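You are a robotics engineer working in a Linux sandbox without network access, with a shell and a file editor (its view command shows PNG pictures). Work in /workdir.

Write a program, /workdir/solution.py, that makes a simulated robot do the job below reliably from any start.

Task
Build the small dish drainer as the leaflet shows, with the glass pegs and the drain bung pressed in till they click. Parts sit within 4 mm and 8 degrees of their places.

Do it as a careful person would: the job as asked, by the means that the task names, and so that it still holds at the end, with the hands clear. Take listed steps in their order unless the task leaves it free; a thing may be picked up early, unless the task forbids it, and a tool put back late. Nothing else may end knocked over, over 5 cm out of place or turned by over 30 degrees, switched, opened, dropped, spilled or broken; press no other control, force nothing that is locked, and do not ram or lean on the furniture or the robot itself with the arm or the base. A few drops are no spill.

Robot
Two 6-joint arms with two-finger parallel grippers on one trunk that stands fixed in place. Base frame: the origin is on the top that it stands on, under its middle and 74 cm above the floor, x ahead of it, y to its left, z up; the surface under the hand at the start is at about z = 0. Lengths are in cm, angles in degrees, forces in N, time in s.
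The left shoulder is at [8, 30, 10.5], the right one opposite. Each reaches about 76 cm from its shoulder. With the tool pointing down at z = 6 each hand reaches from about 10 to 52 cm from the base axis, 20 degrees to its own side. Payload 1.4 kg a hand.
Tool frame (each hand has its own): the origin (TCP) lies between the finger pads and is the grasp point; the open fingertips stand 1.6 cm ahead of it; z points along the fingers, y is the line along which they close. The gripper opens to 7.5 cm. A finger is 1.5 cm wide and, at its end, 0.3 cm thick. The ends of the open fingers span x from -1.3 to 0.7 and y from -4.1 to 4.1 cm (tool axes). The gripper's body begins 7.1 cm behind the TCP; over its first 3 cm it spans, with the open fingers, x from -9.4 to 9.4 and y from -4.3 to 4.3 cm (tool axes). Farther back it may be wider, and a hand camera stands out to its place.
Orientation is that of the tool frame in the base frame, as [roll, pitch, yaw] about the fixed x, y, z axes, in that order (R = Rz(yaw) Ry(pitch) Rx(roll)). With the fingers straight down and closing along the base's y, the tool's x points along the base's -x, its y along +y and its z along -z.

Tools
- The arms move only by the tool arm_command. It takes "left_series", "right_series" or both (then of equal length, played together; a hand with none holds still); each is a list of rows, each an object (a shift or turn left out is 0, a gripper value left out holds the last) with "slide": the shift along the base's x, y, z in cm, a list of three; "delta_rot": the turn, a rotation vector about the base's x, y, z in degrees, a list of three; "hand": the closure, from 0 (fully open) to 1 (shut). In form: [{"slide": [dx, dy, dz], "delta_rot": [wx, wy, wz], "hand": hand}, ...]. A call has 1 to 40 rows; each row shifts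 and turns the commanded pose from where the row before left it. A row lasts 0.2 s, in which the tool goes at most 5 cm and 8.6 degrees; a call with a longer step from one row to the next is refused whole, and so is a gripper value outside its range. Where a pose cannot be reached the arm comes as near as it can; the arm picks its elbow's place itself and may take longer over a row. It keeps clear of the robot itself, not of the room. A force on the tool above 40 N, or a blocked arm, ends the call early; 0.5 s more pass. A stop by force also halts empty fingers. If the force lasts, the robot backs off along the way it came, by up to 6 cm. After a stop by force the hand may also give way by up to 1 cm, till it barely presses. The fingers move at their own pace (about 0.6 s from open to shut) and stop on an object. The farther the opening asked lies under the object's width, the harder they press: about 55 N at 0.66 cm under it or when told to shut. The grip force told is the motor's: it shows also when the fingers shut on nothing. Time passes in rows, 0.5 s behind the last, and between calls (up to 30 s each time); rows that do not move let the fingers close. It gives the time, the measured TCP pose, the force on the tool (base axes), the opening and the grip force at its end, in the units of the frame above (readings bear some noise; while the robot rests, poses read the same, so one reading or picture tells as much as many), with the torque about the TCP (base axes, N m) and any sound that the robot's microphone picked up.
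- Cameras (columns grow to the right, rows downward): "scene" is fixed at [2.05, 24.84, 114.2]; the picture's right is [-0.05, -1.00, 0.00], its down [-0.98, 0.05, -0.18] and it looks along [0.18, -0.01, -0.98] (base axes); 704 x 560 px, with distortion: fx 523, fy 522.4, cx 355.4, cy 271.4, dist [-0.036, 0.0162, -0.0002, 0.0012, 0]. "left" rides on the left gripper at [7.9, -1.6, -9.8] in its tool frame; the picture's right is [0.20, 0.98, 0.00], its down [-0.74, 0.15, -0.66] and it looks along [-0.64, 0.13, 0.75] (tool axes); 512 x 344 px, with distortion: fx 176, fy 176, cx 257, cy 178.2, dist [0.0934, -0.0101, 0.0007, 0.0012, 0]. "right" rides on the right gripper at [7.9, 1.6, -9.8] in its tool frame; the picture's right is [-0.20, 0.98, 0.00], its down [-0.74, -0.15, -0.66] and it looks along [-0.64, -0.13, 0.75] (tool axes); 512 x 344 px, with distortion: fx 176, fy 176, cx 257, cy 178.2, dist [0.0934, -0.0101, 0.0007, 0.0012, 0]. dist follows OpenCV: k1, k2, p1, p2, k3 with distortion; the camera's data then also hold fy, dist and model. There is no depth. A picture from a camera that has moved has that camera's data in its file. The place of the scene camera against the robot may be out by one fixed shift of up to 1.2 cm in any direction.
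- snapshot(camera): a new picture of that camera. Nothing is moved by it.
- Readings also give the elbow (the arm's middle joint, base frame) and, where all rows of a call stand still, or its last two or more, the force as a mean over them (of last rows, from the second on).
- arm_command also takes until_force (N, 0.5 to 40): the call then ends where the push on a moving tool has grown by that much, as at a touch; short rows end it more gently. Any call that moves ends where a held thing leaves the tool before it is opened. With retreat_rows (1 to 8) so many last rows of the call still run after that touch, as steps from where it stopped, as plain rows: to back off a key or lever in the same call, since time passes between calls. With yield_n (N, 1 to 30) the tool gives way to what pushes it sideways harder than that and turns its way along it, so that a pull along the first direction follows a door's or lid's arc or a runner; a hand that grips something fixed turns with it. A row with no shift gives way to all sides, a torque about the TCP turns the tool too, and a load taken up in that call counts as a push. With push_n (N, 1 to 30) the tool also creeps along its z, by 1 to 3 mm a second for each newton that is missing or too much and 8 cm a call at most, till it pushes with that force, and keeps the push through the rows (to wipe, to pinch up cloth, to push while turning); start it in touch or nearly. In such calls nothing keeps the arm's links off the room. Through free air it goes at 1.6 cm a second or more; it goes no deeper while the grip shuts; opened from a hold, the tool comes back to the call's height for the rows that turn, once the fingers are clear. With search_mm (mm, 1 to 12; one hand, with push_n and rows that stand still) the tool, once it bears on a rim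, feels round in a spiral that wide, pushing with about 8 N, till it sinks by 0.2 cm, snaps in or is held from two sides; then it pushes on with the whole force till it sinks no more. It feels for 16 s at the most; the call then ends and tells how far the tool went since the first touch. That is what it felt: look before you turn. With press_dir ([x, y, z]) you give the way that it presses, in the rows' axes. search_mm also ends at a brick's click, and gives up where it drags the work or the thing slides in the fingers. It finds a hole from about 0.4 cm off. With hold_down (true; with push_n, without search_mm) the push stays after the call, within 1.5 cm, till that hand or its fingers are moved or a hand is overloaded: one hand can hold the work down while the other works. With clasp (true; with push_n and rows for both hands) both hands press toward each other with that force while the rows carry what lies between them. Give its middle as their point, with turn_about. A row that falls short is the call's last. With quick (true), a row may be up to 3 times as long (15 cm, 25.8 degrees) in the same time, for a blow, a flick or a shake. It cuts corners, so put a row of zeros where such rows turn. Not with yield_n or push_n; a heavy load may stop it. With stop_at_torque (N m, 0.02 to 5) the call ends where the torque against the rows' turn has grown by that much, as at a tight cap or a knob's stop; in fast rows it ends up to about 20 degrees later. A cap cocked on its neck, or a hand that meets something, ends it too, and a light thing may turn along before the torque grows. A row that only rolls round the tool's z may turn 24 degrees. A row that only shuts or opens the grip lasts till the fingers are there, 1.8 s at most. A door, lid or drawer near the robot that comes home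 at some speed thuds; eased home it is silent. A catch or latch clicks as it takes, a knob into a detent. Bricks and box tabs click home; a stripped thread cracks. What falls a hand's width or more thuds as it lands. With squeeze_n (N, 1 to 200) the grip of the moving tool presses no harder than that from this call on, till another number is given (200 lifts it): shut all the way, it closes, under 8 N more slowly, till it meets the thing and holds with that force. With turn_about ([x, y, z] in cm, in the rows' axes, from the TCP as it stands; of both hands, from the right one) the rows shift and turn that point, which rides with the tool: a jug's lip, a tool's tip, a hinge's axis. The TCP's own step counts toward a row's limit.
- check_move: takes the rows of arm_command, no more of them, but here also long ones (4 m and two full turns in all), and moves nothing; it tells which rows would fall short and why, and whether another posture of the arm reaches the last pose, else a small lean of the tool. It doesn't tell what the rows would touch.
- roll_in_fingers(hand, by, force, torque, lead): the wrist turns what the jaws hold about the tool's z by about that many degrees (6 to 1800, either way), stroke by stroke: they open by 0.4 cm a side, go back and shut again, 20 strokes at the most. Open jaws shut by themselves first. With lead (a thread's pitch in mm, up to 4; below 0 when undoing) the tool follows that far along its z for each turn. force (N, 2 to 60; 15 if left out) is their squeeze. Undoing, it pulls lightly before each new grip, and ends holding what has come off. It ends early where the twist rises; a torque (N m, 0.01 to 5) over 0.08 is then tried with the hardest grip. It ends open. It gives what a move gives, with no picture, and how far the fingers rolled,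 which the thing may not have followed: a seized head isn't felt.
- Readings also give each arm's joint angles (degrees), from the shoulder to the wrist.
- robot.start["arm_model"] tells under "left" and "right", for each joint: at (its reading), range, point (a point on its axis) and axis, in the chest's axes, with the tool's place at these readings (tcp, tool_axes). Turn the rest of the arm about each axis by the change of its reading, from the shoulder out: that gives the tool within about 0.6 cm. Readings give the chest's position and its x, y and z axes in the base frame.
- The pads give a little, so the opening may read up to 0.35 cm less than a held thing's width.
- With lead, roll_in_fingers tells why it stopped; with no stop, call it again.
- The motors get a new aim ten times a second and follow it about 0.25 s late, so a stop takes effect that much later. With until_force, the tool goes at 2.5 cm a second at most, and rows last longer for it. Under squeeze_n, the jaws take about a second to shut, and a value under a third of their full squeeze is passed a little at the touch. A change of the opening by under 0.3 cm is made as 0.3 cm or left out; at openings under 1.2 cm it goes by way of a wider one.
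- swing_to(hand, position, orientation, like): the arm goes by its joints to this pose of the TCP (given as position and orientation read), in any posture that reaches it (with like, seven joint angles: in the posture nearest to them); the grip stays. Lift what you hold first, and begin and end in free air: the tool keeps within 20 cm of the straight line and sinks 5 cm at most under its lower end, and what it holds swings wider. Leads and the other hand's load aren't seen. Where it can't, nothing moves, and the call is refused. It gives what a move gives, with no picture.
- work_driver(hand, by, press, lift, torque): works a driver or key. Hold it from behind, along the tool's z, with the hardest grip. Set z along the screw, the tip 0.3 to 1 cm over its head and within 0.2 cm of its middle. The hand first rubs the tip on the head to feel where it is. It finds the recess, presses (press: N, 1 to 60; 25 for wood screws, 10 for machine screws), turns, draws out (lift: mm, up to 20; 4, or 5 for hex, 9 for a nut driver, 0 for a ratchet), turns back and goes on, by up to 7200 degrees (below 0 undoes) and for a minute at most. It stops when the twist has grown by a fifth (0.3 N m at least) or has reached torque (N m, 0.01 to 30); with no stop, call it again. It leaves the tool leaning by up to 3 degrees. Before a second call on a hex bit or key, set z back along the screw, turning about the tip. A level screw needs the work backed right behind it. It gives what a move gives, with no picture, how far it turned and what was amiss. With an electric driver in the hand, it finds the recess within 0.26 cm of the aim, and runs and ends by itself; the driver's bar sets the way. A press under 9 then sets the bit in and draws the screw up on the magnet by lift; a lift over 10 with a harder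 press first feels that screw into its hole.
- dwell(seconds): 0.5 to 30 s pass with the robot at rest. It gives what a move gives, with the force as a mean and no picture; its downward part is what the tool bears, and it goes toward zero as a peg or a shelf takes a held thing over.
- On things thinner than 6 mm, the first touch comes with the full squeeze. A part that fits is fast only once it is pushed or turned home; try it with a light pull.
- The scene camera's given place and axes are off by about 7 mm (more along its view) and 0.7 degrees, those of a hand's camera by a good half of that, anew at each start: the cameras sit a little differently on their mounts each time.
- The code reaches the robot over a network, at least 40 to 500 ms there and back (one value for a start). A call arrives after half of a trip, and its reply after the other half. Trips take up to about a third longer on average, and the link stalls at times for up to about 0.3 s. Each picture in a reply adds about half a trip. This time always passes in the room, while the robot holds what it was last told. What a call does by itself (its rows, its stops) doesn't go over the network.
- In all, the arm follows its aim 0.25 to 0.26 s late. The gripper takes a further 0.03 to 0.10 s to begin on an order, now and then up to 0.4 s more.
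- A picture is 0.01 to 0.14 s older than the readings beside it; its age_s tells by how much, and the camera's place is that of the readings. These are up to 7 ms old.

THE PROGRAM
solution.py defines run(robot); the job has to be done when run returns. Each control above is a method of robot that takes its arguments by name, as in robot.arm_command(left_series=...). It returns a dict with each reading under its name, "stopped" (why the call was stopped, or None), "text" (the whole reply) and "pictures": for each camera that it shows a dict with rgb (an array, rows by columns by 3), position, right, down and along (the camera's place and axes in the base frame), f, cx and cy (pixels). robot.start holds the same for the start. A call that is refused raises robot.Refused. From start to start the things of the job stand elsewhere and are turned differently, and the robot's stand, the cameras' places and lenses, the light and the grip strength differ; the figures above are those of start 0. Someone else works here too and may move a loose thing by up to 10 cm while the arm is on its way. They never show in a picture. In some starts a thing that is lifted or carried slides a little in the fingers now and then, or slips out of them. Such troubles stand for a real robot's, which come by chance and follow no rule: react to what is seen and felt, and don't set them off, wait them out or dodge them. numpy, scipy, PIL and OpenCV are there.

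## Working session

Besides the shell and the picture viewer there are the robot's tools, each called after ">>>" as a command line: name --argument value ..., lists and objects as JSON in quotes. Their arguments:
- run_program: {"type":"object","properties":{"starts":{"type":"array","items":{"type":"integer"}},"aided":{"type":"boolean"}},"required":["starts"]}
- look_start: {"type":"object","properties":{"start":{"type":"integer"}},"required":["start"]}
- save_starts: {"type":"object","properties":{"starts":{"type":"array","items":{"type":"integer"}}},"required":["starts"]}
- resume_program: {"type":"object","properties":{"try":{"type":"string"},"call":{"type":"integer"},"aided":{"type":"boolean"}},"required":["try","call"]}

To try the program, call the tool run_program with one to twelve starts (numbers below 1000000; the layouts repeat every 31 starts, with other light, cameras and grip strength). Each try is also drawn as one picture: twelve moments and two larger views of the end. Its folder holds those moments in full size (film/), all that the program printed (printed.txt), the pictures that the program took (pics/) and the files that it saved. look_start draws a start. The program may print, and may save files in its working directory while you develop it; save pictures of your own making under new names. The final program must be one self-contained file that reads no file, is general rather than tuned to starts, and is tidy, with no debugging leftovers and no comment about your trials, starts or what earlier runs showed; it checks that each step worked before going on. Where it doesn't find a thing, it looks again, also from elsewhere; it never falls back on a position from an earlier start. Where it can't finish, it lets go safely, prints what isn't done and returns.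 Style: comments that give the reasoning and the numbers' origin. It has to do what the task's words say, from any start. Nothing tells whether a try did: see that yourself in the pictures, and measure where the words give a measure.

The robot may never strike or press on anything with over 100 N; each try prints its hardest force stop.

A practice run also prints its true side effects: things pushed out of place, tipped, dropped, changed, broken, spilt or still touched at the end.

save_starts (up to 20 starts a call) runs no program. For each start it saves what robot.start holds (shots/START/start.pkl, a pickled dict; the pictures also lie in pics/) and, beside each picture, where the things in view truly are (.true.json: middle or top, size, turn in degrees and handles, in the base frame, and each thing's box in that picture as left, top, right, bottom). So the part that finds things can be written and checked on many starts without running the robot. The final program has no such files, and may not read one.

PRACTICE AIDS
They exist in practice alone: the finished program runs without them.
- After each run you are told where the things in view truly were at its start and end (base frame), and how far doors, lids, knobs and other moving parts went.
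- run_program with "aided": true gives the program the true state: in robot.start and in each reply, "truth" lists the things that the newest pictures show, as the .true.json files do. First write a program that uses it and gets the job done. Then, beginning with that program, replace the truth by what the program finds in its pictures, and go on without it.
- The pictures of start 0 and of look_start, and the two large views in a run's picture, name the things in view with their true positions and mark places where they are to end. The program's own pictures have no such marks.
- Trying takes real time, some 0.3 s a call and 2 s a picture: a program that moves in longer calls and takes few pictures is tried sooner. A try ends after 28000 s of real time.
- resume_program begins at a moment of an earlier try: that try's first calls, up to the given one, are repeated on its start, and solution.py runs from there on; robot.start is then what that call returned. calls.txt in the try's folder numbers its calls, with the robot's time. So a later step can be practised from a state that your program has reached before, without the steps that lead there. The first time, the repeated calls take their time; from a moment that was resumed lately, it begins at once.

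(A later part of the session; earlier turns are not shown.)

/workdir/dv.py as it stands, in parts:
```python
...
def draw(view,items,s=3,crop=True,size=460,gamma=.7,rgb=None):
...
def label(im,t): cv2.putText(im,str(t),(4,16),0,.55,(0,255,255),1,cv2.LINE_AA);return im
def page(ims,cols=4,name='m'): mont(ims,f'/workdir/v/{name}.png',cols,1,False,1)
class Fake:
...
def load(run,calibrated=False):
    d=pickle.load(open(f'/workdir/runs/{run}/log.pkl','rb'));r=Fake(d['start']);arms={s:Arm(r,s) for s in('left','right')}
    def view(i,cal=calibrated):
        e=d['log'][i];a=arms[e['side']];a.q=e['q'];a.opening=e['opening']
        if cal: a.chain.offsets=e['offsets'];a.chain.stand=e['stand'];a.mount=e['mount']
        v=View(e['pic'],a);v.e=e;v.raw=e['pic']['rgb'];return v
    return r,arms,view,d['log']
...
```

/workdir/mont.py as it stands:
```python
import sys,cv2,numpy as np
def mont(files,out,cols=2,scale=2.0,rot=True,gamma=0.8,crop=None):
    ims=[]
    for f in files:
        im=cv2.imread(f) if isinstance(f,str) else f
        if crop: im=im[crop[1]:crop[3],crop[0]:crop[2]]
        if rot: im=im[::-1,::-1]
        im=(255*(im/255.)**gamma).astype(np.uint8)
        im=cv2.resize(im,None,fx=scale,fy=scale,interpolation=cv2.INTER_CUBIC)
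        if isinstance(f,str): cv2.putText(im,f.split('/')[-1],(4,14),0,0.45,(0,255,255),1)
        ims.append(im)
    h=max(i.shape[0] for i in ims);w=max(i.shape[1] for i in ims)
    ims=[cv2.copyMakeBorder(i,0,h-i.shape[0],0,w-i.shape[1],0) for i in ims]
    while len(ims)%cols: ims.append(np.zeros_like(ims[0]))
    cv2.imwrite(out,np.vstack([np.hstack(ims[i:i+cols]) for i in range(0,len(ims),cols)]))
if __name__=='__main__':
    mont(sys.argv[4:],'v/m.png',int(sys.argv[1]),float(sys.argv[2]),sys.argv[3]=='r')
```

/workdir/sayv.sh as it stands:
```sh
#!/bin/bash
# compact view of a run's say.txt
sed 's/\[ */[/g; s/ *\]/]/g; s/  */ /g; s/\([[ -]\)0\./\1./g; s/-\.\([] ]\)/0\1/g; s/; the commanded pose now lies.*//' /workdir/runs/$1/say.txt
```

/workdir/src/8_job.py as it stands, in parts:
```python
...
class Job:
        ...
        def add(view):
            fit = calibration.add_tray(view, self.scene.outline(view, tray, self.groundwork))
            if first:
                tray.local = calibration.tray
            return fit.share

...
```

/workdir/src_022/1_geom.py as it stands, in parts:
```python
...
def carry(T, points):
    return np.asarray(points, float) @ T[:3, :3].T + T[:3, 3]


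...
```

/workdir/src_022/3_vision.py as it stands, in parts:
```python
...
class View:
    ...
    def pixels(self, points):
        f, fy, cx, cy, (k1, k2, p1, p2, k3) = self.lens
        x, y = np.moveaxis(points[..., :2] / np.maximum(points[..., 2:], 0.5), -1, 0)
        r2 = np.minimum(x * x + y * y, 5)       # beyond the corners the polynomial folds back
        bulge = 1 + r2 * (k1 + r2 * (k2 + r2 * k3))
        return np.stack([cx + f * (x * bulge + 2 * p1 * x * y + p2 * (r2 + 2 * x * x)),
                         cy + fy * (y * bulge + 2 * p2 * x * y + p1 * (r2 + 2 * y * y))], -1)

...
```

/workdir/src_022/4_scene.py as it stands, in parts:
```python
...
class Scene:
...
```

```bash
cd /workdir; ./sayv.sh 024_start64 | tail -14 | cut -c1-330; ./dig.py 024 | cut -c1-400; cat > drops.py <<'E'
from dv import *
NAME={'rail':'drainer rail','hoop':'plate hoop','peg':'glass peg','divider':'cup divider','bung':'drain bung','cup':'cutlery cup'}
KINDS={k.name:k for k in globals().values() if isinstance(k,Kind)}
def drops(runs=None):
    for run in runs or sorted(glob.glob('/workdir/runs/024*')):
        run=run.split('/')[-1];r,arms,view,L=load(run,True);i=0
        while i<len(L):
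            if L[i]['tag'].startswith('drop'):
                name=L[i]['tag'].split()[1];things=L[i]['things'];vs=[view(k) for k in range(i,i+7)]
                for v in vs:v.arm.table=v.e['table']
                scene=Scene();part=None
                for n,T,miss,par in things:
                    if T is None: continue
                    t=scene.add(KINDS[n],None,T);t.par=par
                    if miss and n==name and par is None: part=t
                c=carry(part.pose,part.kind.top/2*Z)
                tr={tuple(t['centre']):t for v in vs for t in v.e['truth'] or [] if t['name']==NAME[name]}
                known=[carry(t.pose,t.kind.top/2*Z) for t in scene.things if t.kind is part.kind and t is not part]
                old={tuple(t['centre']) for e in L[:i] for t in e['truth'] or [] if t['name']==NAME[name] and e['tag'].startswith('drop')}
                tr=[t for k,t in tr.items() if all(norm(np.array(k)-q)>1.6 for q in known) or t.get('tilt',0)>15]
                tr.sort(key=lambda t:(any(norm(np.array(t['centre'])-o)<.5 for o in old),norm((t['centre']-c)[:2])))
                yield dict(run=run,i=i,name=name,stage=L[i]['tag'][-1],views=vs,scene=scene,part=part,centre=c,truth=tr[0] if tr else None)
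                i+=7
            else:i+=1
if __name__=='__main__':
    ims={}
    for d in drops():
        t=d['truth'];print(d['run'][-2:],d['i'],d['name'],d['stage'],'from',d['centre'].round(0),t and (t['centre'],t['tilt'],'%.0f'%norm((t['centre']-d['centre'])[:2])))
        v=d['views'][0];p=np.array(t['centre']) if t else d['centre']*(1,1,0)
        ims.setdefault(d['name'],[]).append(label(draw(v,[],1,(*v.pixels(carry(inv(v.camera),p)),150),300,.7,v.raw),'%s %d'%(d['run'][-2:],d['i'])))
    page(ims['hoop'],4,'hoops');page(ims['divider']+ims['bung'],4,'m')
E
python3 drops.py | sort -k3,3 -s
```

```text
 >277 t492 l p [1.58 -2.56 16.01] z [0 -.04 -1.] F [-.8 -5. 2.2] op 7.51 ["left hand out of reach, approached as far as the arm can: row 1 (row 1: the arm would meet the robot's body; short by .3 cm and 6.0 degrees)"]
 >278 t492 l p [1.58 -2.56 16.01] z [0 -.04 -1.] F [.5 -3.9 1.7] op 7.51 ["left hand out of reach, approached as far as the arm can: row 1 (row 1: the arm would meet the robot's body; short by .4 cm and 6.0 degrees)"]
 >280 t493 l p [1.57 -2.56 16.01] z [0 -.04 -1.] F [-1.1 -3.5 2.6] op 7.51 ["left hand out of reach, approached as far as the arm can: row 1 (row 1: the arm would meet the robot's body; short by .5 cm and 5.0 degrees)"]
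 >281 t494 l p [1.57 -2.56 16.01] z [0 -.04 -1.] F [-.6 -4.3 1.7] op 7.51 ["left hand out of reach, approached as far as the arm can: row 1 (row 1: the arm would meet the robot's body; short by .5 cm and 5.0 degrees)"]
drop bung 0 [10.5 -3.74 3.88] 82
 >283 t495 l p [1.57 -2.56 16.01] z [0 -.04 -1.] F [. -3.8 .9] op 7.51 ["left hand out of reach, approached as far as the arm can: row 1 (row 1: the arm would meet the robot's body; short by 1.4 cm and 3.0 degrees)"]
 >284 t496 l p [1.57 -2.56 16.01] z [0 -.04 -1.] F [-.5 -4.4 1.] op 7.51 ["left hand out of reach, approached as far as the arm can: row 1 (row 1: the arm would meet the robot's body; short by 1.3 cm and 3.0 degrees)"]
 >285 t496 l p [1.57 -2.56 16.01] z [0 -.04 -1.] F [-.7 -2.5 1.7] op 7.51 ["left hand out of reach, approached as far as the arm can: row 1 (row 1: the arm would meet the robot's body; short by 1.8 cm and .0 degrees)"]
 >286 t497 l p [1.57 -2.56 16.] z [0 -.04 -1.] F [-.6 -4.4 1.4] op 7.51 ["left hand out of reach, approached as far as the arm can: row 1 (row 1: the arm would meet the robot's body; short by 1.4 cm and 3.0 degrees)"]
 >287 t498 l p [1.57 -2.56 16.] z [0 -.04 -1.] F [-.3 -2.6 .9] op 7.51 ["left hand out of reach, approached as far as the arm can: row 1 (row 1: the arm would meet the robot's body; short by 1.4 cm and 3.0 degrees)"]
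 >288 t499 l p [1.57 -2.56 16.] z [0 -.04 -1.] F [-1.4 -3.3 1.4] op 7.51 ["left hand out of reach, approached as far as the arm can: row 1 (row 1: the arm would meet the robot's body; short by 1.8 cm and .0 degrees)"]
 >289 t499 l p [1.57 -2.57 16.] z [0 -.04 -1.] F [-.4 -2.9 1.2] op 7.51 ["left hand out of reach, approached as far as the arm can: row 1 (row 1: the arm would meet the robot's body; short by 1.4 cm and 3.0 degrees)"]
 >290 t500 l p [1.57 -2.57 16.] z [0 -.04 -1.] F [-.5 -2.7 1.1] op 7.51 ["left hand out of reach, approached as far as the arm can: row 1 (row 1: the arm would meet the robot's body; short by 1.4 cm and 3.0 degrees)"]
 >291 t501 l p [1.57 -2.57 16.] z [0 -.04 -1.] F [. -1.5 1.] op 7.51 ["left hand out of reach, approached as far as the arm can: row 1 (row 1: the arm would meet the robot's body; short by 1.8 cm and .0 degrees)"]
# 024_start62 r1 r1<placed .60/175 z0.41><placed .72/184 z0.50><not home>@c50/v18 r1<placed .67/172 z0.43><placed .57/162 z0.50><not home>@c83/v26 r8S~<feel -.50 [1.1 .09 .61 .14 -1.69 -.46] [1.9 1.8 .1]>S~S~<placed .56/156 z0.41><placed .63/182 z0.60><not home>@c115/v34 r1<placed .63/174 z0.48><placed .60/164 z0.34><not home>@c191/v47 r1S<placed .64/176 z0.49><placed .58/164 z0.56><not home>@c225
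# 024_start63 r1 r1 h3 d0 d0 d0 d0 d0 d0 d0
# 024_start64 r2~ d0 d0 d0 d0 d0 d0 d0
# 024_start68 r0<!the rail is not at its place>@c22/v11 r1<SEARCH rail>@c32/v14 d0 d0 d0 d0 d0 d0 d0 d0
# 024_start69 r1 r1 h5<feel -.22 [-.09 -.7 1.42 -.17 -.1 .06] [-.7 -1. 7.7]>@c77/v25 d0 d0 d0 d0 d0 d0 d0
# 024_start70 r2~ r1 h3 d0 d0 d0 d0 d0 d0
# 024_start71 r0<!the rail is not at its place>@c22/v11 r1<SEARCH rail>@c32/v14 d0 d0 d0 d0 d0 d0 d0
# 024_start74 r2 r1 h1 d0 d0 d0 d0 d0 d0<cal right>@c274/v87 d0
62 154 bung 0 from [20. -2.  3.] None
63 86 bung 2 from [18. 17.  4.] None
64 82 bung 0 from [10. -4.  4.] None
68 84 bung 0 from [16. -5.  3.] None
69 87 bung 0 from [9. 5. 5.] ([7.6, 2.2, 1.2], 119, '3')
70 87 bung 0 from [18. -8.  5.] ([19.3, -8.0, 1.3], 0, '2')
71 84 bung 0 from [17. -5.  4.] None
63 96 cup 1 from [19.  5. 15.] ([16.8, -5.6, 2.8], 90, '11')
68 94 cup 1 from [21.  7. 18.] ([24.4, 2.7, 2.8], 90, '6')
69 97 cup 0 from [21.  4.  6.] ([21.1, 4.5, 4.5], 5, '0')
62 124 divider 0 from [27. -6.  9.] ([28.1, -14.5, 2.4], 90, '9')
63 56 divider 2 from [31. 17. 16.] ([28.0, 5.0, 0.2], 90, '12')
64 52 divider 2 from [29. 17. 15.] ([30.2, 24.0, 3.8], 98, '7')
68 54 divider 0 from [24. -6.  9.] ([22.3, -12.4, 2.6], 93, '6')
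69 57 divider 1 from [30. 13. 20.] ([23.3, 9.8, 1.3], 88, '8')
70 57 divider 1 from [28. -8. 15.] ([27.8, -15.2, 2.4], 90, '7')
71 54 divider 1 from [36. -8. 17.] ([43.2, -8.3, 0.2], 90, '8')
74 56 divider 2 from [30. 12. 16.] ([30.6, -11.9, 1.1], 84, '24')
62 104 hoop 2 from [33. 43.  8.] ([28.7, 41.9, 1.1], 90, '4')
62 114 hoop 1 from [35. 55. 20.] ([33.7, 75.1, 2.1], 90, '20')
63 36 hoop 0 from [29. 63. 11.] ([27.2, 65.3, 6.7], 90, '3')
63 46 hoop 0 from [26. 64.  9.] ([30.5, 65.2, 3.6], 93, '5')
64 32 hoop 2 from [29. 43.  9.] ([30.6, 42.8, 5.5], 0, '2')
64 42 hoop 2 from [29. 40.  9.] ([28.5, 34.4, 1.1], 90, '5')
68 34 hoop 0 from [39. 63. 10.] ([38.7, 63.0, 7.7], 0, '0')
68 44 hoop 0 from [35. 63. 11.] ([35.3, 63.5, 7.7], 0, '0')
69 37 hoop 1 from [29. 48. 19.] ([45.6, 42.2, 0.5], 92, '17')
69 47 hoop 0 from [25. 62. 10.] ([25.0, 62.7, 7.7], 0, '1')
70 37 hoop 2 from [30. 43.  9.] ([29.8, 37.9, 2.9], 90, '5')
70 47 hoop 1 from [21. 64. 15.] ([18.0, 66.0, 6.7], 90, '4')
71 34 hoop 1 from [34. 53. 19.] ([36.2, 64.7, 1.8], 90, '12')
71 44 hoop 0 from [32. 60. 10.] ([38.9, 61.3, 1.9], 108, '7')
74 36 hoop 0 from [38. 61. 10.] ([33.6, 62.7, 6.7], 90, '4')
74 46 hoop 2 from [32. 35.  8.] ([31.4, 34.7, 7.3], 0, '1')
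62 134 peg 2 from [21. 39.  8.] ([20.0, 38.4, 6.2], 0, '2')
62 144 peg 0 from [36.  7.  9.] ([34.1, 5.8, 5.6], 1, '2')
63 66 peg 2 from [19. 40. 10.] ([23.3, 38.8, 3.2], 87, '5')
63 76 peg 0 from [33.  1.  9.] ([33.6, 0.3, 5.6], 1, '1')
64 62 peg 0 from [31.  0.  9.] ([31.1, -0.3, 5.6], 0, '1')
64 72 peg 0 from [31.  5.  8.] ([31.4, 4.9, 5.6], 0, '1')
68 64 peg 1 from [27. 35. 22.] ([18.5, 34.5, 2.3], 79, '9')
68 74 peg 0 from [32. -1. 10.] ([32.2, -0.9, 5.6], 1, '0')
69 67 peg 0 from [32.  2. 10.] ([32.5, 2.0, 5.6], 1, '1')
69 77 peg 2 from [17. 32.  9.] ([17.8, 32.5, 6.2], 0, '1')
70 67 peg 1 from [30. 27. 22.] ([16.7, 27.5, 2.3], 80, '13')
70 77 peg 0 from [33. -1.  8.] ([33.3, -0.3, 5.6], 0, '1')
71 64 peg 2 from [20. 39.  8.] ([20.5, 38.9, 6.2], 0, '0')
71 74 peg 2 from [20. 31.  9.] ([23.3, 24.9, 2.4], 78, '7')
74 66 peg 1 from [32. -2. 19.] ([28.4, 1.4, 1.4], 99, '5')
74 76 peg 0 from [35. -8. 10.] ([35.0, -8.7, 5.6], 0, '0')
64 22 rail 0 from [41. 20.  4.] ([42.0, 19.1, 0.9], 0, '1')
68 24 rail 0 from [45. 15.  3.] ([45.1, 15.3, 0.9], 0, '0')
71 24 rail 2 from [28. 35.  4.] ([28.0, 35.6, 1.7], 0, '0')Traceback (most recent call last):
  File "/workdir/drops.py", line 27, in <module>
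    for d in drops():
             ~~~~~^^
  File "/workdir/drops.py", line 16, in drops
    c=carry(part.pose,part.kind.top/2*Z)
            ^^^^^^^^^
AttributeError: 'NoneType' object has no attribute 'pose'
```

View /workdir/v/hoops.png

```text
The path /workdir/v/hoops.png does not exist. Please provide a valid path.
```

```bash
cd /workdir; ls; wc -l src/*.py; cat build.sh; cat src/1_geom.py src/2_shapes.py
```

```text
T1.pkl
T2.pkl
T3.pkl
__pycache__
a.txt
arm1.py
b.txt
base0.py
base1.py
base2.py
build.sh
cal009.pkl
cal1.py
ctl1.py
devlib.py
dig.py
downs.py
drops.py
dv.py
ex1.py
ex2.py
ex3.py
ex4.py
ex5.py
ex6.py
ex7.py
ex8.py
ex9.py
fing.pkl
fing0.py
fing1.py
geo0.py
gridv.py
held.pkl
kin.py
mont.py
part.sh
pics
pk.py
runs
sayv.sh
shots
show.py
solution.py
src
src_014
src_016
src_020
src_022
start0
sub.py
t.sh
t_.py
tdet.py
tplan.py
ttray.py
v
vis0.py
zoom.py
  113 src/1_geom.py
  250 src/2_shapes.py
  179 src/3_vision.py
  211 src/4_scene.py
  163 src/5_arm.py
   70 src/6_calib.py
  133 src/7_plan.py
  549 src/8_job.py
   51 src/dev.py
 1719 total
#!/bin/bash
# build.sh [extra dev files...]: concatenates the sources into solution.py
cd /workdir; cat src/[1-9]_*.py "$@" > solution.py; python3 -m py_compile solution.py && wc -l solution.py
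import itertools

import cv2
import numpy as np
from numpy.linalg import inv, norm
from scipy.spatial import ConvexHull
from scipy.spatial.transform import Rotation

# ---------------------------------------------------------------------------------------------
# Poses: 4x4 matrices in cm. Small motions are six numbers: a shift and a turn in degrees.
# ---------------------------------------------------------------------------------------------

X, Y, Z = np.eye(3)
RAD = np.pi / 180


def unit(v):
    return v / np.maximum(norm(v, axis=-1, keepdims=True), 1e-9)


def pose(shift=(0, 0, 0), turn=(0, 0, 0)):
    T = np.eye(4)
    T[:3, :3] = cv2.Rodrigues(RAD * np.array(turn, float))[0]
    T[:3, 3] = shift
    return T


def flat(x, y, yaw=0, z=0):
    return pose((x, y, z), yaw * Z)


def turn_of(R):
    return Rotation.from_matrix(R[:3, :3]).as_rotvec(degrees=True)


def yaw_of(T):
    return np.arctan2(T[1, 0], T[0, 0]) / RAD


def motion(T):
    return np.r_[T[:3, 3], turn_of(T)]


def carry(T, points):
    return np.asarray(points, float) @ T[:3, :3].T + T[:3, 3]


def shifted(T, shift):
    return pose(shift) @ T


def spread(shift, turn, frame=np.eye(4)):
    """Covariance of a small motion that has these deviations along and about `frame`'s axes."""
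    R, t = frame[:3, :3], frame[:3, 3]
    A = np.block([[R, RAD * np.cross(t, R.T).T], [np.zeros((3, 3)), R]])
    return A @ np.diag(np.r_[shift * np.ones(3), turn * np.ones(3)] ** 2) @ A.T


def facing(yaw, lean=(0, 0, 0)):
    """Fingers down, the hand camera looking toward `yaw`; then turned by `lean` (base axes)."""
    return pose(turn=lean) @ pose(turn=yaw * Z) @ pose(turn=180 * Y)


class Chain:
    """Kinematics from the arm's own description; `offsets` and `stand` correct it."""
    JOINTS = [0, 1, 3, 4, 5, 6]     # the third of the seven readings belongs to no joint
    # Degrees kept from the stops in planning, and in the corrections that follow. The wrist's
    # pitch works near its stop whenever the fingers point down, and its command runs ahead of it.
    MARGIN = np.array([3, 3, 3, 7, 3, 3])
    LAST = np.array([0.5, 0.5, 0.5, 3, 0.5, 0.5])

    def __init__(self, model, chest):
        self.home, limits, points, axes = (np.array(model[key], float)[self.JOINTS]
                                           for key in ('at', 'range', 'point', 'axis'))
        self.low, self.high = limits.T
        self.points, self.axes = points + chest, unit(axes)
        self.tool = pose(np.add(model['tcp'], chest), turn_of(np.transpose(model['tool_axes'])))
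        self.offsets, self.stand = np.zeros(6), np.eye(4)

    def links(self, q):
        """The tool's pose, and a point and the direction of each joint's axis."""
        T, points, axes = self.stand, [], []
        for point, axis, angle in zip(self.points, self.axes, q + self.offsets - self.home):
            points.append(carry(T, point))
            axes.append(T[:3, :3] @ axis)
            step = pose(turn=angle * axis)
            step[:3, 3] = point - carry(step, point)
            T = T @ step
        return T @ self.tool, np.array(points), np.array(axes)

    def forward(self, q):
        return self.links(q)[0]

    def solve(self, goal, q=None, pivot=(0, 0, 0), margin=MARGIN):
        """Joints for `goal`, and how far they miss it. At a stop the tool leans about `pivot`."""
        if q is None:
            x, y, _ = goal[:3, 3] - self.points[0]
            q = np.r_[self.axes[0, 2] * np.arctan2(y, x) / RAD, self.home[1:]]
        low, high, aim = self.low + margin, self.high - margin, carry(goal, pivot)
        weight = 0.03               # cm that one degree is worth: the place comes first
        for _ in range(40):
            T, points, axes = self.links(q)
            at = carry(T, pivot)
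            off = np.r_[aim - at, turn_of(goal[:3, :3] @ T[:3, :3].T)]
            J = np.vstack([RAD * np.cross(axes, at - points).T, weight * axes.T])
            error = off * np.repeat([1, weight], 3)
            for _ in range(2):
                step = np.linalg.solve(J.T @ J + 2e-5 * np.eye(6), J.T @ error)
                J = J * ~((q <= low) & (step < 0) | (q >= high) & (step > 0))
            if abs(step).max() < 0.005:
                break
            q = np.clip(q + step * min(1, 25 / abs(step).max()), low, high)
        return q, norm(off[:3]) + norm(off[3:]) / 5


# ---------------------------------------------------------------------------------------------
# Shapes. Sizes were measured from hand-camera pictures of the kit. Every frame has its origin
# in the middle of the thing's underside and z up.
# ---------------------------------------------------------------------------------------------

# Colour weights whose sum over (inside - outside) is positive across an edge of that kind.
ANY = np.zeros(3)
LIGHT = np.ones(3) / 3
DARK = -LIGHT
WOOD = np.array([0.8, 0.0, -0.8])
TEAL = np.array([-1.5, 1.0, 0.5])
GREY = np.array([0.9, -3.0, 2.1])

POINT, TANGENT, FACE, BACK, KIND, RADIUS = (slice(k, k + 3) for k in range(0, 18, 3))


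def spokes(count):
    angle = (np.arange(count) + 0.5) * 2 * np.pi / count
    return np.stack([np.cos(angle), np.sin(angle), 0 * angle], 1)


class Outline:
    """Short pieces of edge. Each has the thing's inside on its left, seen from outside.

    A piece shows only while its `face` looks toward the camera and its `back` away from it. With
    a `radius` it stands for the flank of a round bar that runs through its point.
    """

    def __init__(self):
        self.rows = np.zeros((0, 16))

    def add(self, points, tangent, kind, face=(0, 0, 0), back=(0, 0, 0), radius=0):
        rows = np.zeros((len(points), 16))
        for column, value in zip((POINT, TANGENT, FACE, BACK, KIND, RADIUS),
                                 (points, tangent, face, back, kind, radius)):
            rows[:, column] = value
        self.rows = np.vstack([self.rows, rows])
        return self

    def line(self, a, b, kind, gap=0.5, **more):
        a, b = np.array(a, float), np.array(b, float)
        count = int(norm(b - a) / gap + 0.5) or 1
        along = (np.arange(count)[:, None] + 0.5) / count
        return self.add(a + along * (b - a), unit(b - a), kind, **more)

    def bar(self, a, b, radius, kind, gap=0.5):
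        return self.line(a, b, kind, gap, radius=radius).line(b, a, kind, gap, radius=radius)

    def dome(self, centre, radius, kind, way, count=12):
        """The round end of an upright bar; `way` is 1 at its top and -1 at its foot."""
        out = spokes(count)
        return self.add(np.tile(centre, (count, 1)), np.cross(Z, out), kind, face=-way * out, radius=radius)

    def circle(self, centre, radius, kind, count=12, wall=0):
        out = spokes(count)
        return self.add(centre + radius * out, np.cross(Z, out), kind, face=wall * out)

    def rectangle(self, centre, half, kind, wall=0, corner=0.1, gap=0.5, radius=0):
        """Level sides; `wall` 1 keeps those near the camera, -1 the far ones."""
        corners = np.array([[-1, -1, 0], [1, -1, 0], [1, 1, 0], [-1, 1, 0]]) * (*half, 0) + centre
        for a, b in zip(corners, np.roll(corners, -1, 0)):
            t = unit(b - a)
            self.line(a + corner * t, b - corner * t, kind, gap,
                      face=wall * np.cross(t, Z), radius=radius)
        return self

    def block(self, size, gap=0.7):
        """A wooden block: its foot and its lit top's edge in front, its top's edge behind."""
        *half, height = size
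        self.rectangle(0 * Z, half, WOOD, 1, gap=gap)
        self.rectangle(height * Z, half, LIGHT, 1, gap=gap)
        return self.rectangle(height * Z, half, WOOD, -1, gap=gap)


def carry_rows(T, rows):
    rows = rows.copy()
    for column in (POINT, TANGENT, FACE, BACK):
        rows[:, column] = rows[:, column] @ T[:3, :3].T
    rows[:, POINT] += T[:3, 3]
    return rows


# Half length, half width and height.
TRAY = (20, 12, 2.3)
RAIL = (13.7, 1.1, 1.8)
HOOP = (4.8, 0.3, 9.4)
CUP = (2.8, 5.5, 8.5)
DIVIDER = (2.45, 0.2, 10.5)
PEG = (0.8, 0.8, 10.6)
BUNG = (1.4, 1.4, 2.5)
HOOP_STAND = (11.7, 5.8, 3.0)
DIVIDER_STAND = (3.03, 2.52, 2.04)
PEG_STAND = (4.5, 4.5, 1.5)

FLOOR = 0.8                                     # the tray's floor
PINS = [(x, y, 2.1) for x in (-17.1, 8.1) for y in (0, 9)]
SOCKETS = [(x, -7.5, 2.08) for x in (-15.5, -8, -0.5, 7)]
RING = (15, -7.5, 1.48)
FRAME = (15, 4.5, 1.88)
HOLES = 3.4 * np.arange(-3, 4)                  # along a rail, and along the hoops' stand
LEG, BAR, WIRE = 4.5, 9.1, 0.26                 # a hoop: half its span, its bar's height, its radius


def tray_outline():
    edges = Outline()
    edges.rectangle(1.68 * Z, (19.75, 11.75), GREY, -1, corner=1.5, gap=0.8, radius=0.25)
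    edges.rectangle(0.8 * Z, (20, 11.95), GREY, 1, corner=1.5, gap=0.8)
    for pin in PINS:
        edges.circle(pin, 0.38, LIGHT, 10)
    for socket in SOCKETS:
        edges.circle(socket - 0.06 * Z, 0.52, DARK, 12).circle(socket, 1.0, LIGHT, 18)
    edges.circle(RING, 1.48, LIGHT, 22).circle(RING - 0.06 * Z, 1.05, DARK, 16)
    edges.rectangle(FRAME, (3.18, 5.86), LIGHT, 1, gap=0.6)
    return edges.rectangle(FRAME, (2.91, 5.59), DARK, -1, gap=0.6)


def rail_outline():
    edges = Outline().block(np.add(RAIL, (0.03, 0.03, 0)), 0.5)
    for x in HOLES:
        edges.circle((x, 0, RAIL[2] - 0.07), 0.3, DARK)
    for x in (-12.6, 12.6):
        edges.circle((x, 0, RAIL[2] - 0.07), 0.41, DARK)
    return edges


def hoop_outline():
    """Two legs, shoulders of 1.5 cm radius and a level bar."""
    edges, angle = Outline(), np.linspace(0, np.pi / 2, 5)
    half = np.c_[np.r_[LEG, LEG - 1.5 + 1.5 * np.cos(angle)], np.zeros(6),
                 np.r_[0, BAR - 1.5 + 1.5 * np.sin(angle)]]
    path = np.vstack([half, half[::-1] * (-1, 1, 1)])
    for a, b in zip(path, path[1:]):
        edges.bar(a, b, WIRE, ANY)
    for x in (-LEG, LEG):
        edges.dome((x, 0, WIRE), WIRE, ANY, -1, 8)
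    return edges


def cup_outline():
    """The rim inside and out, the foot, and the four rounded corners."""
    edges, top = Outline(), CUP[2] * Z
    edges.rectangle(top, (2.79, 5.48), LIGHT, -1, corner=0.8, gap=0.4)
    edges.rectangle(top, (2.48, 5.18), DARK, corner=0.7, gap=0.4)
    edges.rectangle(0.1 * Z, (2.72, 5.39), LIGHT, 1, corner=0.8, gap=0.3)
    for x, y in itertools.product((-1, 1), repeat=2):
        ends = np.array([(2.19 * x, 4.84 * y, 0.6), (2.19 * x, 4.84 * y, 8)])
        edges.line(*ends[::x * y], LIGHT, face=x * X, back=y * Y, radius=0.63)
        edges.line(*ends[::-x * y], LIGHT, face=y * Y, back=x * X, radius=0.63)
    return edges


def divider_outline():
    """A plate with bevelled upper corners. An edge is on its silhouette where one of the edge's
    two faces shows and the other does not."""
    edges, rim = Outline(), np.array([(2.42, 0, 0), (2.42, 0, 9.5), (1.82, 0, 10.47)])
    rim = np.vstack([rim, rim[::-1] * (-1, 1, 1)])
    for side, (start, end) in itertools.product((-1, 1), zip(rim, np.roll(rim, -1, 0))):
        narrow = np.cross(Y, unit(end - start))
        ends = np.array([start, end]) + side * DIVIDER[1] * Y
        edges.line(*ends[::-side], TEAL, 0.4, face=side * Y, back=narrow)
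        edges.line(*ends[::side], TEAL, 0.4, face=narrow, back=side * Y)
    return edges


def peg_outline():
    """A tapering shaft with a round head, on a thinner stub."""
    edges = Outline().bar(0.2 * Z, 0.6 * Z, 0.55, TEAL, 0.2)
    for z in np.arange(1.6, 9.5):
        edges.bar(z * Z, (z + 1) * Z, 0.815 - 0.0125 * z, TEAL, 0.35)
    edges.circle(0 * Z, 0.47, TEAL, 14, wall=1).circle(1.28 * Z, 0.75, TEAL, 20, wall=1)
    return edges.dome(9.85 * Z, 0.68, TEAL, 1, 20)


def bung_outline():
    """Only the silhouette shows. Seen aslant, the knob takes over from the flange's far side."""
    edges, out = Outline().circle(0.95 * Z, 1.37, DARK, 48, wall=1), spokes(48)
    edges.add(1.25 * Z + 1.37 * out, np.cross(Z, out), DARK, face=out + 0.65 * Z, back=out)
    out = spokes(24)
    return edges.add(2.5 * Z + 0.71 * out, np.cross(Z, out), DARK, face=-out - 0.4 * Z)


def box(size, x=0, y=0, z=0):
    """Middle and half widths of a box that stands at this place."""
    a, b, height = size
    return np.array([(x, y, z + height / 2), (a, b, height / 2)])


def sheet(a, b, z, gap=1.0):
    """Points over a level rectangle with these half widths."""
    xs, ys = (np.linspace(-h, h, 1 + int(2 * h / gap + 0.9)) for h in (a, b))
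    return np.array([(x, y, z) for x in xs for y in ys])


def border(a, b, z, gap=1.0):
    points = sheet(a, b, z, gap)
    return points[(abs(points[:, :2]) > (a - 0.01, b - 0.01)).any(1)]


class Kind:
    """What a thing is like: its edges, its bulk, and patches (points, colour, weight) by which it
    is first found. It looks the same after a turn by `repeat` degrees."""

    def __init__(self, name, outline, boxes, patches=(), repeat=180):
        self.name, self.outline, self.boxes = name, outline, boxes
        self.patches, self.repeat = patches, repeat
        a, b, self.top = np.max([middle + half for middle, half in boxes], axis=0)
        self.feet = np.array(list(itertools.product((-a, a), (-b, b), [0])))


PEG_SEATS = [flat(x, y, z=0.3) for x in (-2.8, 2.8) for y in (-2.8, 2.8)]

tray_kind = Kind('base', tray_outline(), [box((20, 12, FLOOR))]
                 + [box((20, 0.25, 1.95), y=y) for y in (-11.75, 11.75)]
                 + [box((0.25, 12, 1.95), x=x) for x in (-19.75, 19.75)]
                 + [box((0.14, 5.86, FRAME[2]), FRAME[0] + x, FRAME[1]) for x in (-3.05, 3.05)]
                 + [box((3.18, 0.14, FRAME[2]), FRAME[0], FRAME[1] + y) for y in (-5.73, 5.73)],
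                 [(border(19, 11, 1.5), 'tray', 1), (sheet(16, 8, 1.5, 3), 'tray', 0.5),
                  (border(21.5, 13.5, 1.5), 'tray', -1)])
rail_kind = Kind('rail', rail_outline(), [box(RAIL)],
                 [(sheet(13, 0.5, 1.5), 'rail', 0.6), (border(14.5, 2.5, 1.5), 'rail', -0.6),
                  (np.outer((-13.2, 13.2), X) + 1.5 * Z, 'rail', 0.3),
                  (np.outer((-14.7, 14.7), X) + 1.5 * Z, 'rail', -0.3)])
hoop_kind = Kind('hoop', hoop_outline(), [box((0.3, 0.3, 9.1), x) for x in (-LEG, LEG)]
                 + [box((4.5, 0.3, 0.8), z=8.6)])
cup_kind = Kind('cup', cup_outline(), [box((2.8, 5.5, 0.25))]
                + [box((0.13, 5.5, 8.5), x) for x in (-2.67, 2.67)]
                + [box((2.8, 0.13, 8.5), y=y) for y in (-5.37, 5.37)],
                [(sheet(2.4, 5.1, 8), 'white', 0.5), (sheet(2.4, 5.1, 0.5), 'white', 0.5),
                 (border(4, 6.7, 0), 'table', 0.4), (border(4, 6.7, 8), 'white', -0.5)])
divider_kind = Kind('divider', divider_outline(), [box(DIVIDER)],
                    [(np.vstack([sheet(2, 0, z) for z in (3.5, 6.5, 9.5)]), 'teal', 1)])
peg_kind = Kind('peg', peg_outline(), [box(PEG)], [(np.outer((3, 6, 9), Z), 'teal', 0.3)], repeat=1)
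bung_kind = Kind('bung', bung_outline(), [box((1.4, 1.4, 1.25)), box((0.7, 0.7, 2.5))],
                 [(sheet(0.7, 0.7, 1.2, 0.5), 'black', 1), (border(2.3, 2.3, 1.2), 'black', -1.5),
                  (border(2.3, 2.3, 0), 'table', 0.3)], repeat=1)
hoop_stand_kind = Kind('hoop stand', Outline().block(HOOP_STAND), [box(HOOP_STAND)],
                       [(border(11.1, 5.3, 3), 'wood', 1), (sheet(9, 3, 3, 2), 'wood', 0.3),
                        (border(13, 7.1, 3), 'wood', -0.8)])
divider_stand_kind = Kind('divider stand', Outline().block(DIVIDER_STAND, 0.4), [box(DIVIDER_STAND)],
                          [(border(2.5, 1.8, 2), 'wood', 0.6), (border(4.3, 3.6, 2), 'wood', -0.5)])
peg_stand_kind = Kind('peg stand', Outline().block(PEG_STAND, 0.5), [box(PEG_STAND)],
                      [(border(4, 4, 1.5), 'wood', 1), (sheet(2, 2, 1.5), 'wood', 0.6),
                       (border(5.7, 5.7, 1.5), 'wood', -1)], repeat=90)

# The robot's own feet, which the hand has to keep away from.
mast_kind = Kind('mast', Outline(), [box((radius * a, radius * b, height)) for a, b, _ in spokes(16)[:4]
                                     for radius, height in ((5.2, 4), (3.4, 25))])
shoulder_kind = Kind('shoulder', Outline(), [box((3.6, 10, 1)), box((4, 4, 15))])
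```

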